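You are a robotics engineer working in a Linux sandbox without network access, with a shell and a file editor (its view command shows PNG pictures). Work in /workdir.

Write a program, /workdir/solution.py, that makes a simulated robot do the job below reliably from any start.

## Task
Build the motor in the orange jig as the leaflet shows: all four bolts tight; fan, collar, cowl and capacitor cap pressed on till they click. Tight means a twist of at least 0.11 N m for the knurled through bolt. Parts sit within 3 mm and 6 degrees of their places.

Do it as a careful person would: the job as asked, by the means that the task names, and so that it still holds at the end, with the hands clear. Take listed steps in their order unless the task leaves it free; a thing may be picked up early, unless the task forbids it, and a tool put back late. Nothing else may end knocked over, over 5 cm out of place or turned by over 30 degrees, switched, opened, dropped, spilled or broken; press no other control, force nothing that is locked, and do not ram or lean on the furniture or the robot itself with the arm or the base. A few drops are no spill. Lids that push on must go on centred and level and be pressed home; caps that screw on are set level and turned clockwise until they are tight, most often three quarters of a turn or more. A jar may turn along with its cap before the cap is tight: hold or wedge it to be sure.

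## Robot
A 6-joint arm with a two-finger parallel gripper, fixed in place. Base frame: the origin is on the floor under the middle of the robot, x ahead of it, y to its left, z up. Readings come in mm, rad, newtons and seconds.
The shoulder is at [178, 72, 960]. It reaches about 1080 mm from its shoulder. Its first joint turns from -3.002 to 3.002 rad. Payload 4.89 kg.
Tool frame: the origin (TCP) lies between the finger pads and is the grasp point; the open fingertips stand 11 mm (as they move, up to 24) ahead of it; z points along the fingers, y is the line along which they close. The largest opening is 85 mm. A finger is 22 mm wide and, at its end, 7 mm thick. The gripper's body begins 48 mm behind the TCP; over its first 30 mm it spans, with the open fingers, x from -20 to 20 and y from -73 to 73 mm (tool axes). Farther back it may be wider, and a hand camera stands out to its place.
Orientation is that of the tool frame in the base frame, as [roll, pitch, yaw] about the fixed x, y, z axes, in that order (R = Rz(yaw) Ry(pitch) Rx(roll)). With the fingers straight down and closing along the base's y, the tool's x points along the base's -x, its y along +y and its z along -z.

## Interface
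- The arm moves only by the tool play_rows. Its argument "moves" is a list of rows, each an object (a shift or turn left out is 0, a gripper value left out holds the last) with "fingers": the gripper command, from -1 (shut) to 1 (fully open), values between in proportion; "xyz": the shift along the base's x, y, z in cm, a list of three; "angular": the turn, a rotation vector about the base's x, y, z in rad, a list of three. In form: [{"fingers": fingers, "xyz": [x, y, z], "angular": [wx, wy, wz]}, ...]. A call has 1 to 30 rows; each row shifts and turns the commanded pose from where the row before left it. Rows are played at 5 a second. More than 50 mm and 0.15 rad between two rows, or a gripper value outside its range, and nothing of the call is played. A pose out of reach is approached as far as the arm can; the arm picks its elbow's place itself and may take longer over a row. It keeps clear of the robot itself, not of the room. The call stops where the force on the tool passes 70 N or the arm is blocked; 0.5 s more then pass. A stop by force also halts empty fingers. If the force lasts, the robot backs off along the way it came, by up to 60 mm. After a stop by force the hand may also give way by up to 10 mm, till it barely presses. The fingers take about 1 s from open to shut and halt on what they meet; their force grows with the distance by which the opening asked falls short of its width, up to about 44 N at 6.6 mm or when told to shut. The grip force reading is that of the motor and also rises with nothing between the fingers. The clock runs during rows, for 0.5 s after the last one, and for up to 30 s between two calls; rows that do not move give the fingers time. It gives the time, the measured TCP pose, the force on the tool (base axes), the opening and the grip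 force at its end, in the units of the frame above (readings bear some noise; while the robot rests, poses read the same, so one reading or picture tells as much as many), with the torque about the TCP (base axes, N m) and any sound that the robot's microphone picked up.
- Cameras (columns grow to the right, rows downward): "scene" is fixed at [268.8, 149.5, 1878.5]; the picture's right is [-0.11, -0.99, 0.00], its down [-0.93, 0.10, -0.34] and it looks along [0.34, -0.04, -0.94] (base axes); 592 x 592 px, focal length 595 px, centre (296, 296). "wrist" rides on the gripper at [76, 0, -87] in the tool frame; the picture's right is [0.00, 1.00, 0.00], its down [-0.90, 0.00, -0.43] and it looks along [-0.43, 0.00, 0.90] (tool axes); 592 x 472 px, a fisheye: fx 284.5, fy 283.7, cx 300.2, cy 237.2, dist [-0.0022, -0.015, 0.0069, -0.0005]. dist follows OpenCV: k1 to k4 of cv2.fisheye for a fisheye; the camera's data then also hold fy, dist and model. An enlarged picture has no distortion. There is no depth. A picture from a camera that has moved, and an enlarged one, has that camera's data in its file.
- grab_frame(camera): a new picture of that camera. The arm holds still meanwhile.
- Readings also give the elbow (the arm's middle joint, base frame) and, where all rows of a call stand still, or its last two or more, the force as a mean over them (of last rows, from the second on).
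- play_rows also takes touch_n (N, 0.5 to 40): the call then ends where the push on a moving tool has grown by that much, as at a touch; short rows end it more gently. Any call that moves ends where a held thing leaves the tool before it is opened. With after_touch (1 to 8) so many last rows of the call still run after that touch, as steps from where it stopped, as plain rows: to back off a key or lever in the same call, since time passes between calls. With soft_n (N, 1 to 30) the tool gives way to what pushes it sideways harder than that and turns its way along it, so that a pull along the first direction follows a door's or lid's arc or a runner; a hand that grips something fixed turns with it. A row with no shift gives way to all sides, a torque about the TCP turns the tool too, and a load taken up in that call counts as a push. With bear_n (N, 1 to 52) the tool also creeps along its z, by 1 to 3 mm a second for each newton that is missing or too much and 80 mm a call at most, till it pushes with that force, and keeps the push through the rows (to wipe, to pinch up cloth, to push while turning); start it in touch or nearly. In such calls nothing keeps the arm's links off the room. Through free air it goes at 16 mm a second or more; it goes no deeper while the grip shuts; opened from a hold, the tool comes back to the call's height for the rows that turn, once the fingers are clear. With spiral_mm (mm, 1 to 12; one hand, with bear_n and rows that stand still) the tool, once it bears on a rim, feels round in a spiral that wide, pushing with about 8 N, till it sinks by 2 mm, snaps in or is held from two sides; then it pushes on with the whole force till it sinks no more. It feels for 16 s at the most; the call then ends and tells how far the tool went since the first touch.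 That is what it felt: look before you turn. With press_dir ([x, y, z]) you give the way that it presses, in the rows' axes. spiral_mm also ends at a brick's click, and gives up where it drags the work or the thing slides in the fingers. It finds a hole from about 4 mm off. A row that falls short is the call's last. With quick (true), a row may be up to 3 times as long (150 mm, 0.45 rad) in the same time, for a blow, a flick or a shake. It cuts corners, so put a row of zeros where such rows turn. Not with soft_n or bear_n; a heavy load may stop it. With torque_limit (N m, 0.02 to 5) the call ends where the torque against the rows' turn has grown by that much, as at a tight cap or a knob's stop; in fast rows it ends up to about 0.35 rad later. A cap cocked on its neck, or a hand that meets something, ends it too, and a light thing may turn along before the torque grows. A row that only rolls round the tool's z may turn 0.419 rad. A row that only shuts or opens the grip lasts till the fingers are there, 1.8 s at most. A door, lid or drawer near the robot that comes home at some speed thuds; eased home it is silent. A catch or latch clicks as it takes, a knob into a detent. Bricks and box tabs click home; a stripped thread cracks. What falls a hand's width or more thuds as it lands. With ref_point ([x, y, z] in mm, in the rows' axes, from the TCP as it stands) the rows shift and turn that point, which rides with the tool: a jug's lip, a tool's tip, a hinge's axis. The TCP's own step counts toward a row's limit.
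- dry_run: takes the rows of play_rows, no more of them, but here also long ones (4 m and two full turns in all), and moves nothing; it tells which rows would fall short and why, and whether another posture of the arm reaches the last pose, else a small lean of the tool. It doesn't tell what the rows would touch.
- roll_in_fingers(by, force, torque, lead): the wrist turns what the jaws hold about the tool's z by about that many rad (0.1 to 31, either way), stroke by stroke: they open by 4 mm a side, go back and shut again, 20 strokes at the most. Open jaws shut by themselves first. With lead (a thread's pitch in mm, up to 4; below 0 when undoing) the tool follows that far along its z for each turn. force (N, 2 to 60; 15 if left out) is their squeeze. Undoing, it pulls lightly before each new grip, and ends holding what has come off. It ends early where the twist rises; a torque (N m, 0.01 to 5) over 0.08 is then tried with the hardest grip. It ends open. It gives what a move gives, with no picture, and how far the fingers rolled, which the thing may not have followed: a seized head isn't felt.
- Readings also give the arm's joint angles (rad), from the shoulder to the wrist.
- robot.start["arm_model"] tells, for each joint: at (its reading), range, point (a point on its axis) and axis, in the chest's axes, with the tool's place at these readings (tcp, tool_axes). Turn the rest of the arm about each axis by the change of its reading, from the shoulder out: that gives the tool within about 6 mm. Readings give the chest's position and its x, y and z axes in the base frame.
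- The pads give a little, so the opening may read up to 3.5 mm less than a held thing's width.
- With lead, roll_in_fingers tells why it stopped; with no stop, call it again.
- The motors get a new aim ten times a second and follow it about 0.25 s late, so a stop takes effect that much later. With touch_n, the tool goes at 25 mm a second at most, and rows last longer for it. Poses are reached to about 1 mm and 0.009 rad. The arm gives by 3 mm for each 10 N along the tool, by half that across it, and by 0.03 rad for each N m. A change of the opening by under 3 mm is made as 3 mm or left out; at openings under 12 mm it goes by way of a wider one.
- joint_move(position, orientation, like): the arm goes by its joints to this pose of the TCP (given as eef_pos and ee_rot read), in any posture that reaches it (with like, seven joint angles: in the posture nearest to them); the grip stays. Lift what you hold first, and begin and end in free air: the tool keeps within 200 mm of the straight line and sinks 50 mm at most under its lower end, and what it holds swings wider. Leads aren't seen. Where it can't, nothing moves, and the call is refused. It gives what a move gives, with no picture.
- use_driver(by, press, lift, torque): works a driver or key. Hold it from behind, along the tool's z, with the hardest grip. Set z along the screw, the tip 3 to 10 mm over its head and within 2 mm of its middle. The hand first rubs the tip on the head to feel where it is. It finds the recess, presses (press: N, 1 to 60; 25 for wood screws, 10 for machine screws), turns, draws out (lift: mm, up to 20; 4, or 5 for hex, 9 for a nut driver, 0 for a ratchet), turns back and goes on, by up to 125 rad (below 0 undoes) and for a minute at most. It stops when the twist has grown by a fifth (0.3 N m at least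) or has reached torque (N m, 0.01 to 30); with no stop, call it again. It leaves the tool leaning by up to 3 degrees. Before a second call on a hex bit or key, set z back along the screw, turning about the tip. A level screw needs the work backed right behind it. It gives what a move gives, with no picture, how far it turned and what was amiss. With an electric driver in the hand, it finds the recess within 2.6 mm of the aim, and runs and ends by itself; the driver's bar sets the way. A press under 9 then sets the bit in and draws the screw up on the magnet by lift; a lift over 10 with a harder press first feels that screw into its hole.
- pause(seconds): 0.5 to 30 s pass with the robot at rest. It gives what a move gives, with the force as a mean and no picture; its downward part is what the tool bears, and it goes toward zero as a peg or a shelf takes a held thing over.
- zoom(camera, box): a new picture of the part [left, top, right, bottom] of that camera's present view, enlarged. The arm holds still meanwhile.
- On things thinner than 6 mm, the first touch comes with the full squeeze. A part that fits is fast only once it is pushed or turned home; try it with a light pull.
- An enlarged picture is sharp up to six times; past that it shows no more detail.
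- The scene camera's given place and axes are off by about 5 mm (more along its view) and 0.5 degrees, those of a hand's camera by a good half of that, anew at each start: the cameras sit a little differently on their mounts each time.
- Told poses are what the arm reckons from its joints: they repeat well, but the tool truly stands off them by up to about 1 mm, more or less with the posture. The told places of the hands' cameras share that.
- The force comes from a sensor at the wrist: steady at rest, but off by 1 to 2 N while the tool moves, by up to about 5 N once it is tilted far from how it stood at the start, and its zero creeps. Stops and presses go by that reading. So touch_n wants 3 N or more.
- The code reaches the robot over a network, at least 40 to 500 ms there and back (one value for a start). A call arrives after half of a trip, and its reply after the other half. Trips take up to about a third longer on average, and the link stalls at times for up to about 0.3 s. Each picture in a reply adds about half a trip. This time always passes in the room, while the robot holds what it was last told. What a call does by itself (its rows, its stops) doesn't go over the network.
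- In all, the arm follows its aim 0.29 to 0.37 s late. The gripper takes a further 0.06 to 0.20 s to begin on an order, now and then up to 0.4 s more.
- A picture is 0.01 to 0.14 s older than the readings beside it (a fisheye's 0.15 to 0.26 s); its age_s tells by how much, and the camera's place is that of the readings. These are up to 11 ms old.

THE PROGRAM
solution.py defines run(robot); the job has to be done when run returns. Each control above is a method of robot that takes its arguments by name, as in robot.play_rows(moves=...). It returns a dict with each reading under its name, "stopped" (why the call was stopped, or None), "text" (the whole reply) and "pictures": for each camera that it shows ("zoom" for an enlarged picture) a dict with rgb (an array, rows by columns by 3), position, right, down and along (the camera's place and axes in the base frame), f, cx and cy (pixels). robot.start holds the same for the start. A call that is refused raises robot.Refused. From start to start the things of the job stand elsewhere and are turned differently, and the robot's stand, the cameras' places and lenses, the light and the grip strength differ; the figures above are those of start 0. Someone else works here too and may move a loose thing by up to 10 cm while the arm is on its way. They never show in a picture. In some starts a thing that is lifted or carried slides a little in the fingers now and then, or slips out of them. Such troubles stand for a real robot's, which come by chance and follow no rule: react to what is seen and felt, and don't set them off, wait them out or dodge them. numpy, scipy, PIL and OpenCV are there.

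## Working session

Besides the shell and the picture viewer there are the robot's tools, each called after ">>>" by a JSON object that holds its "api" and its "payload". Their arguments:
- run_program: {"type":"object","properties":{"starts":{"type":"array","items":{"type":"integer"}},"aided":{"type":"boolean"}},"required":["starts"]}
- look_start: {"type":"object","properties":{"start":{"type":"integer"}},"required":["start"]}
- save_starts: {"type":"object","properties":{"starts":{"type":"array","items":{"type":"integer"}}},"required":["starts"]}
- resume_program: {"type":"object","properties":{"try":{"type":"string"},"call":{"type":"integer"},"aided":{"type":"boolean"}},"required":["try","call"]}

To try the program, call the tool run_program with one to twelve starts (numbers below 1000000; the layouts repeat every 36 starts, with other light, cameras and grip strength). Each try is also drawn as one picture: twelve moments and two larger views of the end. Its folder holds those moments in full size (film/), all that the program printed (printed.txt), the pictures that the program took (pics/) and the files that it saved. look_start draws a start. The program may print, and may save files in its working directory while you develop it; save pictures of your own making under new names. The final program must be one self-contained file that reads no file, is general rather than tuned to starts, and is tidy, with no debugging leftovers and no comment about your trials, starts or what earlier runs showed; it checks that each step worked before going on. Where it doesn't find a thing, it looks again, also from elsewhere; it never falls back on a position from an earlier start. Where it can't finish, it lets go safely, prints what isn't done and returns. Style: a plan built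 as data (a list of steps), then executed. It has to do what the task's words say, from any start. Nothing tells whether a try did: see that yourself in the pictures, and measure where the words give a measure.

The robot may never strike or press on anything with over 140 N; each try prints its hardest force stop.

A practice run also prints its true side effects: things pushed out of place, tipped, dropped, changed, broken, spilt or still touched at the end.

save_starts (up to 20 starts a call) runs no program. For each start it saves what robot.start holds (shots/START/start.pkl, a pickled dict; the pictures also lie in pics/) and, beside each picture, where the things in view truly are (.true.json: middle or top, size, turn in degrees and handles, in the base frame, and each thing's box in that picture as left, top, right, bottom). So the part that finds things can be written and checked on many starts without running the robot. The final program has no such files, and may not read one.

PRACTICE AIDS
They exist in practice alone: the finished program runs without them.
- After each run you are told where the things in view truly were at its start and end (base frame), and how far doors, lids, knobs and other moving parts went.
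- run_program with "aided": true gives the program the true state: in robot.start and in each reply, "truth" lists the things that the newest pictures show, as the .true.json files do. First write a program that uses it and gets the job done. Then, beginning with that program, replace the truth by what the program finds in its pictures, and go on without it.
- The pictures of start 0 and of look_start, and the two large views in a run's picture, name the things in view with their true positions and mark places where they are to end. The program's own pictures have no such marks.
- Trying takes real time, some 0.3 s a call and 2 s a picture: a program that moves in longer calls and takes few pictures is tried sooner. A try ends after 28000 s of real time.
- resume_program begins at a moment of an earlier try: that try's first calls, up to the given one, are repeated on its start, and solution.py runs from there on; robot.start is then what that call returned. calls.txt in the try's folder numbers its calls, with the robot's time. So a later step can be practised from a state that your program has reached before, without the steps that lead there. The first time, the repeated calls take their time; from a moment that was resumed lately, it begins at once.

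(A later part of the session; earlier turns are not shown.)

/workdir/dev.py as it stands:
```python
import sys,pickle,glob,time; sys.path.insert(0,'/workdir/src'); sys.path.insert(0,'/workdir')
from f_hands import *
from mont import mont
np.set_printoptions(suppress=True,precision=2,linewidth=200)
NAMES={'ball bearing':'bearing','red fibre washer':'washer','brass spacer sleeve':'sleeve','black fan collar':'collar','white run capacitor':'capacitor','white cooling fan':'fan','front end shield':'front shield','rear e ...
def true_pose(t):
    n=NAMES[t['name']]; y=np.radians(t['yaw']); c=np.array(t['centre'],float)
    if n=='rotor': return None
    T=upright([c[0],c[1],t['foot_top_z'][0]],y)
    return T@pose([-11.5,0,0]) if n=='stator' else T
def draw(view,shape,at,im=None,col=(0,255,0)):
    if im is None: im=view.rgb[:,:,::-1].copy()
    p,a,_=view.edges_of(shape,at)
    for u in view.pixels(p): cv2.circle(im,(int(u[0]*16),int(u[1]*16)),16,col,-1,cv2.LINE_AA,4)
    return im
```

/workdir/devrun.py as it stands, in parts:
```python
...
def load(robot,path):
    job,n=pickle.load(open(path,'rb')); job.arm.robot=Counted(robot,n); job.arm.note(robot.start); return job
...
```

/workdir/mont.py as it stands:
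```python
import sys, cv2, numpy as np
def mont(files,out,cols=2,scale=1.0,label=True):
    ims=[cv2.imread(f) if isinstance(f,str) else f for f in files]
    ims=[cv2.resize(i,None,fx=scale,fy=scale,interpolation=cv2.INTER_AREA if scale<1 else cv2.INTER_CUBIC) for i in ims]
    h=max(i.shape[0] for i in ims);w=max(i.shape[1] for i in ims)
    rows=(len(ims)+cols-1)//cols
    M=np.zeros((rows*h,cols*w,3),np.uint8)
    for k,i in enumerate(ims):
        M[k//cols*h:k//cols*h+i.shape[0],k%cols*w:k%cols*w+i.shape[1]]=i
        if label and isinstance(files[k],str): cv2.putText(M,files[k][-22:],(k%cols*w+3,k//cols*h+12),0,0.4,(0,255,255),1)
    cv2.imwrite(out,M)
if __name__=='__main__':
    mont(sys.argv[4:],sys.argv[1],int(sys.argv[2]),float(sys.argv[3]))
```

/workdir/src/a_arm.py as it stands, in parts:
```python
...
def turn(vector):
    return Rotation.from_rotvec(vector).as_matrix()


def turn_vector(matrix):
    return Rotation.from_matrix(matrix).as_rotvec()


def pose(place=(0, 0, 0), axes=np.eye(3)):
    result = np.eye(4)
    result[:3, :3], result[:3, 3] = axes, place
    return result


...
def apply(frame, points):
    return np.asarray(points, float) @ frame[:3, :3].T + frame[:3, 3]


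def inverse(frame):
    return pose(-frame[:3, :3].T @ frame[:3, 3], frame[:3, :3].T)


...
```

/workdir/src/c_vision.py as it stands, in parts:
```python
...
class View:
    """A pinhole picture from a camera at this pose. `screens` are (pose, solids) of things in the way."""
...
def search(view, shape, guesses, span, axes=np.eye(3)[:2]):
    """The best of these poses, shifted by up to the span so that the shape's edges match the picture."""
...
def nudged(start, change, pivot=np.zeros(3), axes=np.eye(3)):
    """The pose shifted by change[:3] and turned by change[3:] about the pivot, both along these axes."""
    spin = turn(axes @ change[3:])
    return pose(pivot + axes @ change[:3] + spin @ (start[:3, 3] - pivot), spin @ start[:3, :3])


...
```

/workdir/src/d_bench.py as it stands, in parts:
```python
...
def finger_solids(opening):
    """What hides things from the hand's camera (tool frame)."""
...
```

View /tmp/m.png

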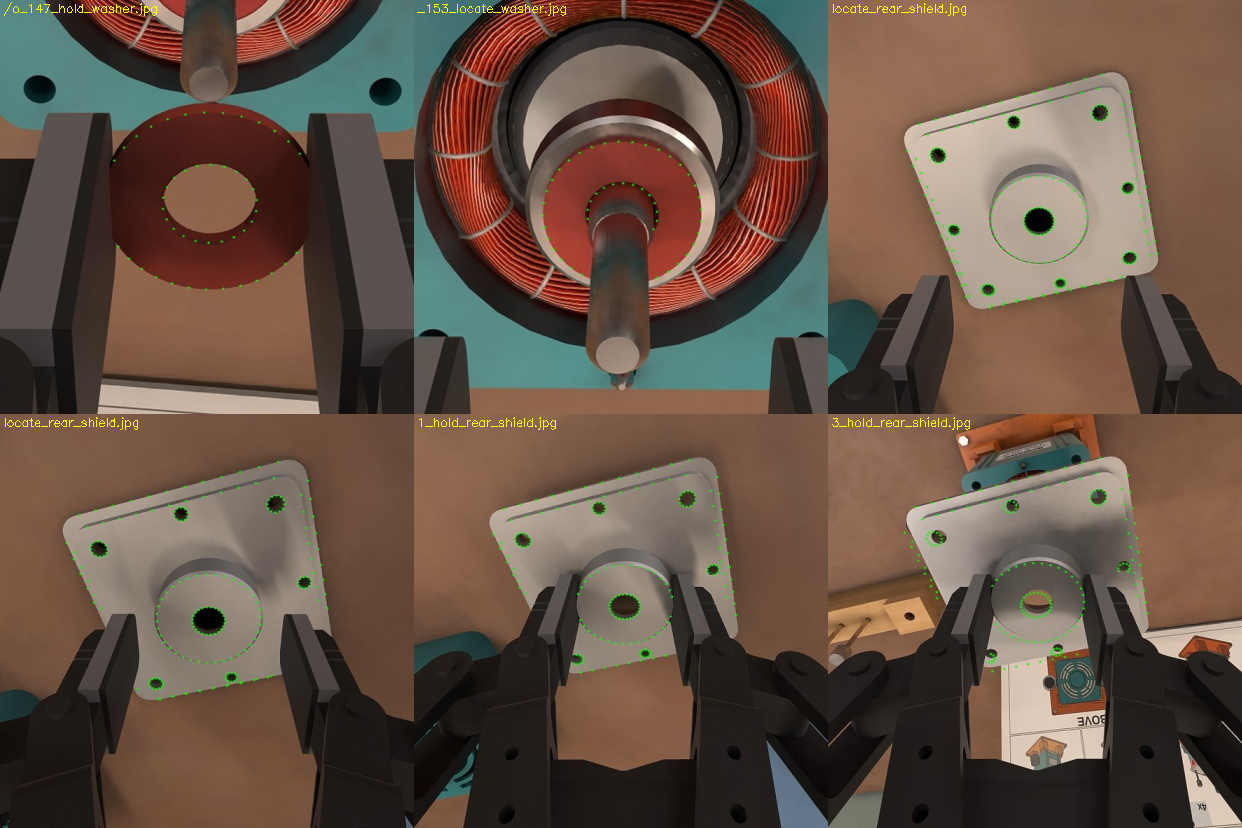

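```bash
cd /workdir && ls runs/025_start0/pics | tail -4; cat > t5.py <<'E'
from devrun import *
import json,builtins
print=builtins.print
h,_=pickle.load(open('runs/017_start0/job_stator.pkl','rb'))
fs=sorted(glob.glob('runs/025_start0/pics/*.png'))[-2:]
V=[]
for f in fs:
    j=json.load(open(f[:-4]+'.json')); j['rgb']=cv2.imread(f)[:,:,::-1].copy()
    V.append(View(j,h.eye.mount,[(np.eye(4),finger_solids(38.4))]))
sh=SHAPES['rear shield']
g=[pose([0,0,32.74],FINGERS_DOWN@turn(a*UP)) for a in np.arange(0,1.57,.03)]
at,q=fit(V[:1],sh,search(V[0],sh,g,1),(1,1,1,.01,.01,.05)); print(at[:3,3],q)
res=[]
t0=time.time()
for tilt in np.arange(-.3,.31,.04):
    G=nudged(at,np.array([0,0,0,0,tilt,0]),np.array([0,0,18.]))
    s=search(V[1],sh,[G],(8,8),np.eye(3)[[0,2]])
    a,q=fit(V[1:],sh,s,(3,1,3,.02,.1,.05)); res.append((q,a)); print(round(tilt,2),s[:3,3]-at[:3,3],a[:3,3]-at[:3,3],np.degrees(turn_vector(a[:3,:3]@at[:3,:3].T)),round(q,2))
print(time.time()-t0)
E
python3 t5.py
```

```text
196_zoom.json
196_zoom.png
198_zoom.json
198_zoom.png
[-0.07  0.04 32.79] 0.9050279329608939
-0.3 [-2.02 -0.   -3.37] [-1.4   0.12 -4.4 ] [ -0.16 -15.54   0.6 ] 0.36
-0.26 [-1.29  0.    0.91] [-1.34 -0.    1.24] [  0.21 -15.75   0.26] 0.29
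-0.22 [-1.08  0.   -0.56] [-1.16 -0.13 -0.43] [  0.66 -12.74  -0.56] 0.35
-0.18 [-0.85  0.   -1.15] [-0.82  0.17 -1.49] [-0.41 -9.91  0.05] 0.32
-0.14 [-1.17  0.    1.27] [-0.76 -0.09  1.75] [ 0.76 -6.13 -0.05] 0.38
-0.1 [-0.94  0.    2.07] [-0.57 -0.07  1.76] [ 1.17 -5.31  0.14] 0.4
-0.06 [-0.52  0.    2.29] [ 0.01 -0.01  3.  ] [ 0.14 -0.63  0.11] 0.79
-0.02 [-0.3   0.    3.94] [0.14 0.02 3.36] [0.02 0.15 0.01] 0.92
0.02 [0.66 0.   2.68] [0.15 0.02 3.35] [0.01 0.16 0.01] 0.92
0.06 [1.42 0.   3.21] [0.14 0.02 3.36] [0.02 0.15 0.02] 0.93
0.1 [1.48 0.   5.13] [0.73 0.12 4.82] [-0.11  3.15 -0.33] 0.57
0.14 [2.06 0.   6.33] [1.2  0.21 6.14] [-0.29  5.34 -0.65] 0.52
0.18 [2.65 0.   8.03] [2.49 0.19 8.01] [-0.2   9.66 -1.23] 0.35
0.22 [ 3.6  -0.    8.05] [2.89 0.16 8.14] [-0.4  10.52 -1.06] 0.38
0.26 [5.07 0.   6.78] [3.1  0.18 8.07] [-0.5  11.02 -1.09] 0.38
0.3 [6.02 0.   8.25] [4.95 0.28 8.86] [-0.26 15.79 -0.98] 0.23
0.5848824977874756
```

```bash
cd /workdir
cat > t6.py <<'E'
from dev import *
for s in (3,13):
    D=pickle.load(open(f'data/s{s}.pkl','rb'))
    L=[p for p in D['log'] if p['tag']=='survey']
    print(D.keys(),L[0].keys(),L[0]['f'])
    J=D['J']
    for p in L: print(apply(inverse(J),p['position']).round(), (np.array(p['along'])@J[:3,:3]).round(2))
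    mont([p['rgb'][:,:,::-1].copy() for p in L],f'/tmp/m{s}.png',4,0.6)
E
python3 t6.py; grep -n "survey" -B6 -A6 x1.py | head -60
```

```text
dict_keys(['log', 'truth', 'J', 'start']) dict_keys(['position', 'right', 'down', 'along', 'f', 'cx', 'cy', 'age_s', 'rgb', 'tool', 'tag', 'P', 'w', 'q']) 428.7
[-172. -400.  392.] [ 0.43 -0.   -0.9 ]
[  11. -400.  383.] [ 0.52  0.   -0.85]
[  48. -136.  391.] [ 0.43 -0.   -0.9 ]
[-170. -136.  392.] [ 0.43  0.   -0.9 ]
[-170.  134.  393.] [ 0.43  0.   -0.9 ]
[ 48. 134. 392.] [ 0.43 -0.   -0.9 ]
[-27. 400. 368.] [ 0.6 -0.  -0.8]
[-171.  398.  392.] [ 0.43  0.01 -0.9 ]
dict_keys(['log', 'truth', 'J', 'start']) dict_keys(['position', 'right', 'down', 'along', 'f', 'cx', 'cy', 'age_s', 'rgb', 'tool', 'tag', 'P', 'w', 'q']) 427.4
[-169. -400.  392.] [ 0.43 -0.   -0.9 ]
[  12. -400.  382.] [ 0.52 -0.   -0.86]
[  13. -136.  384.] [ 0.52 -0.   -0.86]
[-169. -136.  392.] [ 0.43 -0.   -0.9 ]
[-168.  134.  393.] [ 0.43 -0.   -0.9 ]
[-25. 134. 368.] [ 0.6  0.  -0.8]
[-95. 399. 331.] [ 0.75  0.   -0.66]
[-208.  399.  382.] [ 0.52 -0.   -0.86]
```

View /tmp/m3.png

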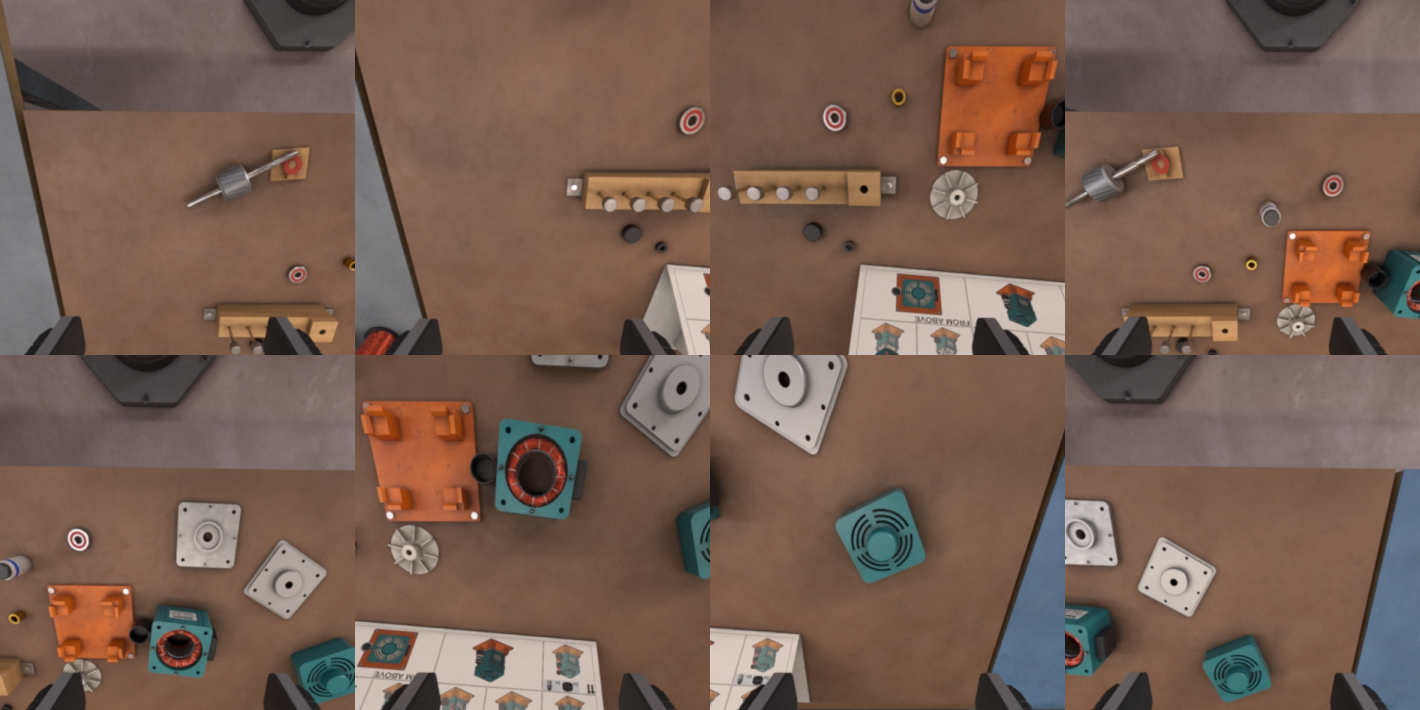

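```bash
cd /workdir && cat > t6.py <<'E'
from dev import *
import json
for s in sorted(int(p.split('/')[1]) for p in glob.glob('shots/*')):
    T=json.load(open(glob.glob(f'shots/{s}/pics/*scene*.true.json')[0])) if glob.glob(f'shots/{s}/pics/*scene*.true.json') else None
    if isinstance(T,dict): T=T.get('things',T)
    B=[t for t in T if 'bolt' in t['name']]
    if not B: print(s,'no bolts'); continue
    c=np.array([b['centre'] for b in B]); yaw=np.radians(B[0]['yaw']+90)
    loc=(c-c[0])@turn(yaw*UP); b1=c[loc[:,1].argmax()]
    J=b1+turn(yaw*UP)@[-90,216,0]
    r=[t for t in T if 'rotor' in t['name']]
    print(s,len(B),'yaw',round(np.degrees(yaw)),'J',J[:2].round(),'bearing',round(np.degrees(np.arctan2(J[1],J[0]-60))),'rotor',r and (r[0]['foot_top_z'],((np.array(r[0]['centre'])-J)@turn(yaw*UP))[:2].round()))
E
python3 t6.py; cat x1.py | head -40
```

```text
0 4 yaw 0 J [620.  70.] bearing 7 rotor ([737.0, 784.0], array([ 261., -342.]))
1 4 yaw 45 J [495. 523.] bearing 50 rotor ([737.0, 784.0], array([ -54., -188.]))
2 4 yaw 45 J [424. 523.] bearing 55 rotor ([737.0, 784.0], array([  -5., -475.]))
3 4 yaw 45 J [531. 488.] bearing 46 rotor ([737.0, 784.0], array([-138., -314.]))
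4 4 yaw 45 J [495. 523.] bearing 50 rotor ([737.0, 784.0], array([112., -24.]))
5 4 yaw 45 J [531. 559.] bearing 50 rotor ([737.0, 784.0], array([  98., -412.]))
6 4 yaw 45 J [495. 523.] bearing 50 rotor ([743.0, 790.0], array([-20.,  -6.]))
7 4 yaw 45 J [460. 559.] bearing 54 rotor ([729.0, 791.0], array([170., -36.]))
8 4 yaw 45 J [566. 523.] bearing 46 rotor ([737.0, 784.0], array([-121.,  -80.]))
9 4 yaw -45 J [ 488. -531.] bearing -51 rotor ([737.0, 784.0], array([-137.,  -94.]))
10 4 yaw 45 J [425. 523.] bearing 55 rotor ([737.0, 784.0], array([ -36., -418.]))
11 4 yaw 45 J [495. 452.] bearing 46 rotor ([737.0, 784.0], array([  62., -413.]))
12 4 yaw 45 J [531. 488.] bearing 46 rotor ([737.0, 784.0], array([ 21., -99.]))
13 4 yaw 45 J [460. 629.] bearing 58 rotor ([718.0, 816.0], array([  2., -67.]))
14 4 yaw 45 J [531. 629.] bearing 53 rotor ([737.0, 784.0], array([-110., -142.]))
15 4 yaw 45 J [566. 594.] bearing 50 rotor ([737.0, 784.0], array([ -90., -140.]))
16 4 yaw 45 J [601. 559.] bearing 46 rotor ([737.0, 784.0], array([ 213., -308.]))
17 4 yaw 45 J [601. 559.] bearing 46 rotor ([737.0, 784.0], array([-118., -216.]))
18 4 yaw 45 J [601. 488.] bearing 42 rotor ([737.0, 784.0], array([-116., -208.]))
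19 4 yaw 0 J [ 670. -180.] bearing -16 rotor ([737.0, 784.0], array([ -36., -102.]))
36 4 yaw 0 J [620.  70.] bearing 7 rotor ([737.0, 784.0], array([ 261., -342.]))
37 4 yaw 45 J [495. 523.] bearing 50 rotor ([737.0, 784.0], array([ -54., -188.]))
38 4 yaw 45 J [424. 523.] bearing 55 rotor ([737.0, 784.0], array([  -5., -475.]))
39 4 yaw 45 J [531. 488.] bearing 46 rotor ([737.0, 784.0], array([-138., -314.]))
40 4 yaw 45 J [495. 523.] bearing 50 rotor ([737.0, 784.0], array([112., -24.]))
41 4 yaw 45 J [531. 559.] bearing 50 rotor ([737.0, 784.0], array([  98., -412.]))
42 4 yaw 45 J [495. 523.] bearing 50 rotor ([743.0, 790.0], array([-20.,  -6.]))
43 4 yaw 45 J [460. 559.] bearing 54 rotor ([729.0, 791.0], array([171., -35.]))
44 4 yaw 45 J [566. 523.] bearing 46 rotor ([737.0, 784.0], array([-121.,  -80.]))
45 4 yaw -45 J [ 488. -531.] bearing -51 rotor ([737.0, 784.0], array([-137.,  -94.]))
46 4 yaw 45 J [424. 523.] bearing 55 rotor ([737.0, 784.0], array([ -35., -419.]))
47 4 yaw 45 J [495. 452.] bearing 46 rotor ([737.0, 784.0], array([  62., -413.]))
48 4 yaw 45 J [531. 488.] bearing 46 rotor ([737.0, 784.0], array([ 22., -99.]))
49 4 yaw 45 J [460. 629.] bearing 58 rotor ([718.0, 816.0], array([  2., -67.]))
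50 4 yaw 45 J [531. 630.] bearing 53 rotor ([737.0, 784.0], array([-111., -142.]))
51 4 yaw 45 J [566. 594.] bearing 50 rotor ([737.0, 784.0], array([ -90., -140.]))
52 4 yaw 45 J [601. 559.] bearing 46 rotor ([737.0, 784.0], array([ 213., -308.]))
53 4 yaw 45 J [601. 559.] bearing 46 rotor ([737.0, 784.0], array([-119., -217.]))
54 4 yaw 45 J [601. 488.] bearing 42 rotor ([737.0, 784.0], array([-116., -208.]))
55 4 yaw 0 J [ 670. -180.] bearing -16 rotor ([737.0, 784.0], array([ -36., -102.]))
import sys; sys.path.insert(0,'/workdir')
from devrun import *
def run(robot):
    robot=Counted(robot); h=Hands(robot); a=h.arm; e=h.eye
    J=upright([620.4,68.9,740]); h.bench=b=Bench(740); b.add('jig',J,False)
    for t in robot.start['truth']:
        T=true_pose(t)
        if T is not None: b.add(NAMES[t['name']],T,'bolt' not in t['name'])
    b.add('cap',upright([630.7,-61.3,740])); b.add('rack',upright([710.4,-92.9,740],-QUARTER),False); b.add('stand',upright([521.9,-301,740],np.radians(15)),False)
    ry=np.radians(-98); b.add('rotor',pose(np.array([881.3,-272.8,760.3])-78.7*level(ry),turn(ry*UP)@turn([0,np.pi/2,0])))
    b.add('leaflet',upright([850,140,740]),False)
    V=[]
    for hd,slant,tilt in [(0,.3,0),(1.5,.3,0),(-1.5,.3,0),(0,.75,.45),(0,-.15,-.45),(0,-.05,0),(1,.7,.4)]:
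        P=apply(J,[0,0,20]); h.travel(e.viewpoint(P,260,hd,slant,tilt)); V.append(e.look(P,100))
    e.fix,J,q=calibrate(V,SHAPES['jig'],J); print(e.fix[:3,3],np.degrees(turn_vector(e.fix[:3,:3])),J[:3,3],q)
    dz=J[2,3]-740; b.table=J[2,3]
    for t in b.things: t.at=shifted(t.at,dz*UP)
    b.one('jig').at=J
    save(h,'cal'); robot.verbose=True
    t=b.one('front shield'); seats=[J@upright([0,0,34],k*QUARTER) for k in range(4)]
    g,seat=h.choose_grasp(t,seats,[0,.25,.5]); h.take(t,g,25)
    h.travel(h.over(seat,25)); h.check_hold(); a.move(h.over(seat,10),step=10); a.trim(h.over(seat,10))
    print('touch',a.feel(-13*UP,6,2),h.above(seat),a.reply['text'])
    h.let_go(g.opening,50); h.locate(t,3); print('seat',t.at[:3,3]-seat[:3,3]); t.loose=False
    save(h,'front')
    t=min((x for x in b.things if x.kind=='bearing'),key=lambda x:x.at[0,3]); seats=[b.one('front shield').at@upright([0,0,13+2.5],k*np.pi/12) for k in range(24)]
    b.one('front shield').shape.solids[1,6]=18
    g,seat=h.choose_grasp(t,[shifted(s,UP) for s in seats],[0,.25,.5]); h.take(t,g,25); seat=shifted(seat,-3.5*UP)
    h.travel(h.over(seat,25)); h.check_hold(); a.move(h.over(seat,9),step=10); a.trim(h.over(seat,9))
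    print('touch',a.feel(-10*UP,5,2),h.above(seat),a.reply['text'])
    h.let_go(g.opening,50); t.at=seat.copy(); h.locate(t,3); print('seat',t.at[:3,3]-seat[:3,3]); t.loose=False
    save(h,'bearing')
    t=b.one('stator'); seats=[b.one('front shield').at@upright([0,0,8],k*QUARTER) for k in range(4)]; seats=[max(seats,key=lambda s:-s[1,0])]
    g,seat=h.choose_grasp(t,seats,[0,.25,.5]); h.take(t,g,25)
    h.travel(h.over(seat,35)); h.check_hold(); a.move(h.over(seat,17),step=10); a.trim(h.over(seat,17))
    print('touch',a.feel(-20*UP,8,2),h.above(seat),a.reply['text'])
    h.let_go(g.opening,60); h.locate(t,3); print('seat',t.at[:3,3]-seat[:3,3]); t.loose=False
    save(h,'stator')
```

```bash
cd /workdir && cat > t6.py <<'E'
from dev import *
ims=[]
for s in (13,6,3,9):
    D=pickle.load(open(f'data/s{s}.pkl','rb'))
    L=[p for p in D['log'] if p['tag']=='calib' or 'rotor' in p['tag']]
    print(s,[p['tag'] for p in D['log']][14:], [t for t in D['truth'] if 'rotor' in t['name']])
    if s in(13,6): ims+=[L[k]['rgb'][:,:,::-1].copy() for k in (0,2,3,-1)]
mont(ims,'/tmp/m.png',4,0.55)
E
python3 t6.py | cut -c1-700
```

```text
13 ['calib', 'teal fan cowl', 'rear end shield', 'teal motor stator', 'front end shield', 'ball bearing', 'motor rotor', 'white run capacitor', 'brass spacer sleeve', 'ball bearing', 'knurled through bolt', 'black fan collar', 'red fibre washer', 'white cooling fan'] [{'name': 'motor rotor', 'centre': [508.0, 583.0, 767.0], 'size': [41.0, 41.0, 157.0], 'yaw': -161.0, 'tilt': 73, 'foot_top_z': [718.0, 816.0]}]
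6 ['calib', 'rear end shield', 'teal fan cowl', 'front end shield', 'teal motor stator', 'black fan collar', 'motor rotor', 'ball bearing', 'ball bearing', 'white run capacitor', 'knurled through bolt', 'white cooling fan', 'red fibre washer', 'brass spacer sleeve'] [{'name': 'motor rotor', 'centre': [485.0, 505.0, 766.0], 'size': [41.0, 41.0, 157.0], 'yaw': -35.0, 'tilt': 90, 'foot_top_z': [743.0, 790.0]}]
3 ['calib', 'teal fan cowl', 'rear end shield', 'front end shield', 'teal motor stator', 'ball bearing', 'white cooling fan', 'white run capacitor', 'brass spacer sleeve', 'black fan collar', 'ball bearing', 'red fibre washer', 'knurled through bolt', 'motor rotor'] [{'name': 'motor rotor', 'centre': [655.0, 168.0, 760.0], 'size': [41.0, 41.0, 157.0], 'yaw': -109.0, 'tilt': 90, 'foot_top_z': [737.0, 784.0]}]
9 ['calib', 'teal fan cowl', 'rear end shield', 'teal motor stator', 'front end shield', 'black fan collar', 'motor rotor', 'ball bearing', 'white run capacitor', 'brass spacer sleeve', 'ball bearing', 'knurled through bolt', 'red fibre washer', 'white cooling fan'] [{'name': 'motor rotor', 'centre': [325.0, -500.0, 760.0], 'size': [41.0, 41.0, 157.0], 'yaw': 21.0, 'tilt': 90, 'foot_top_z': [737.0, 784.0]}]
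```

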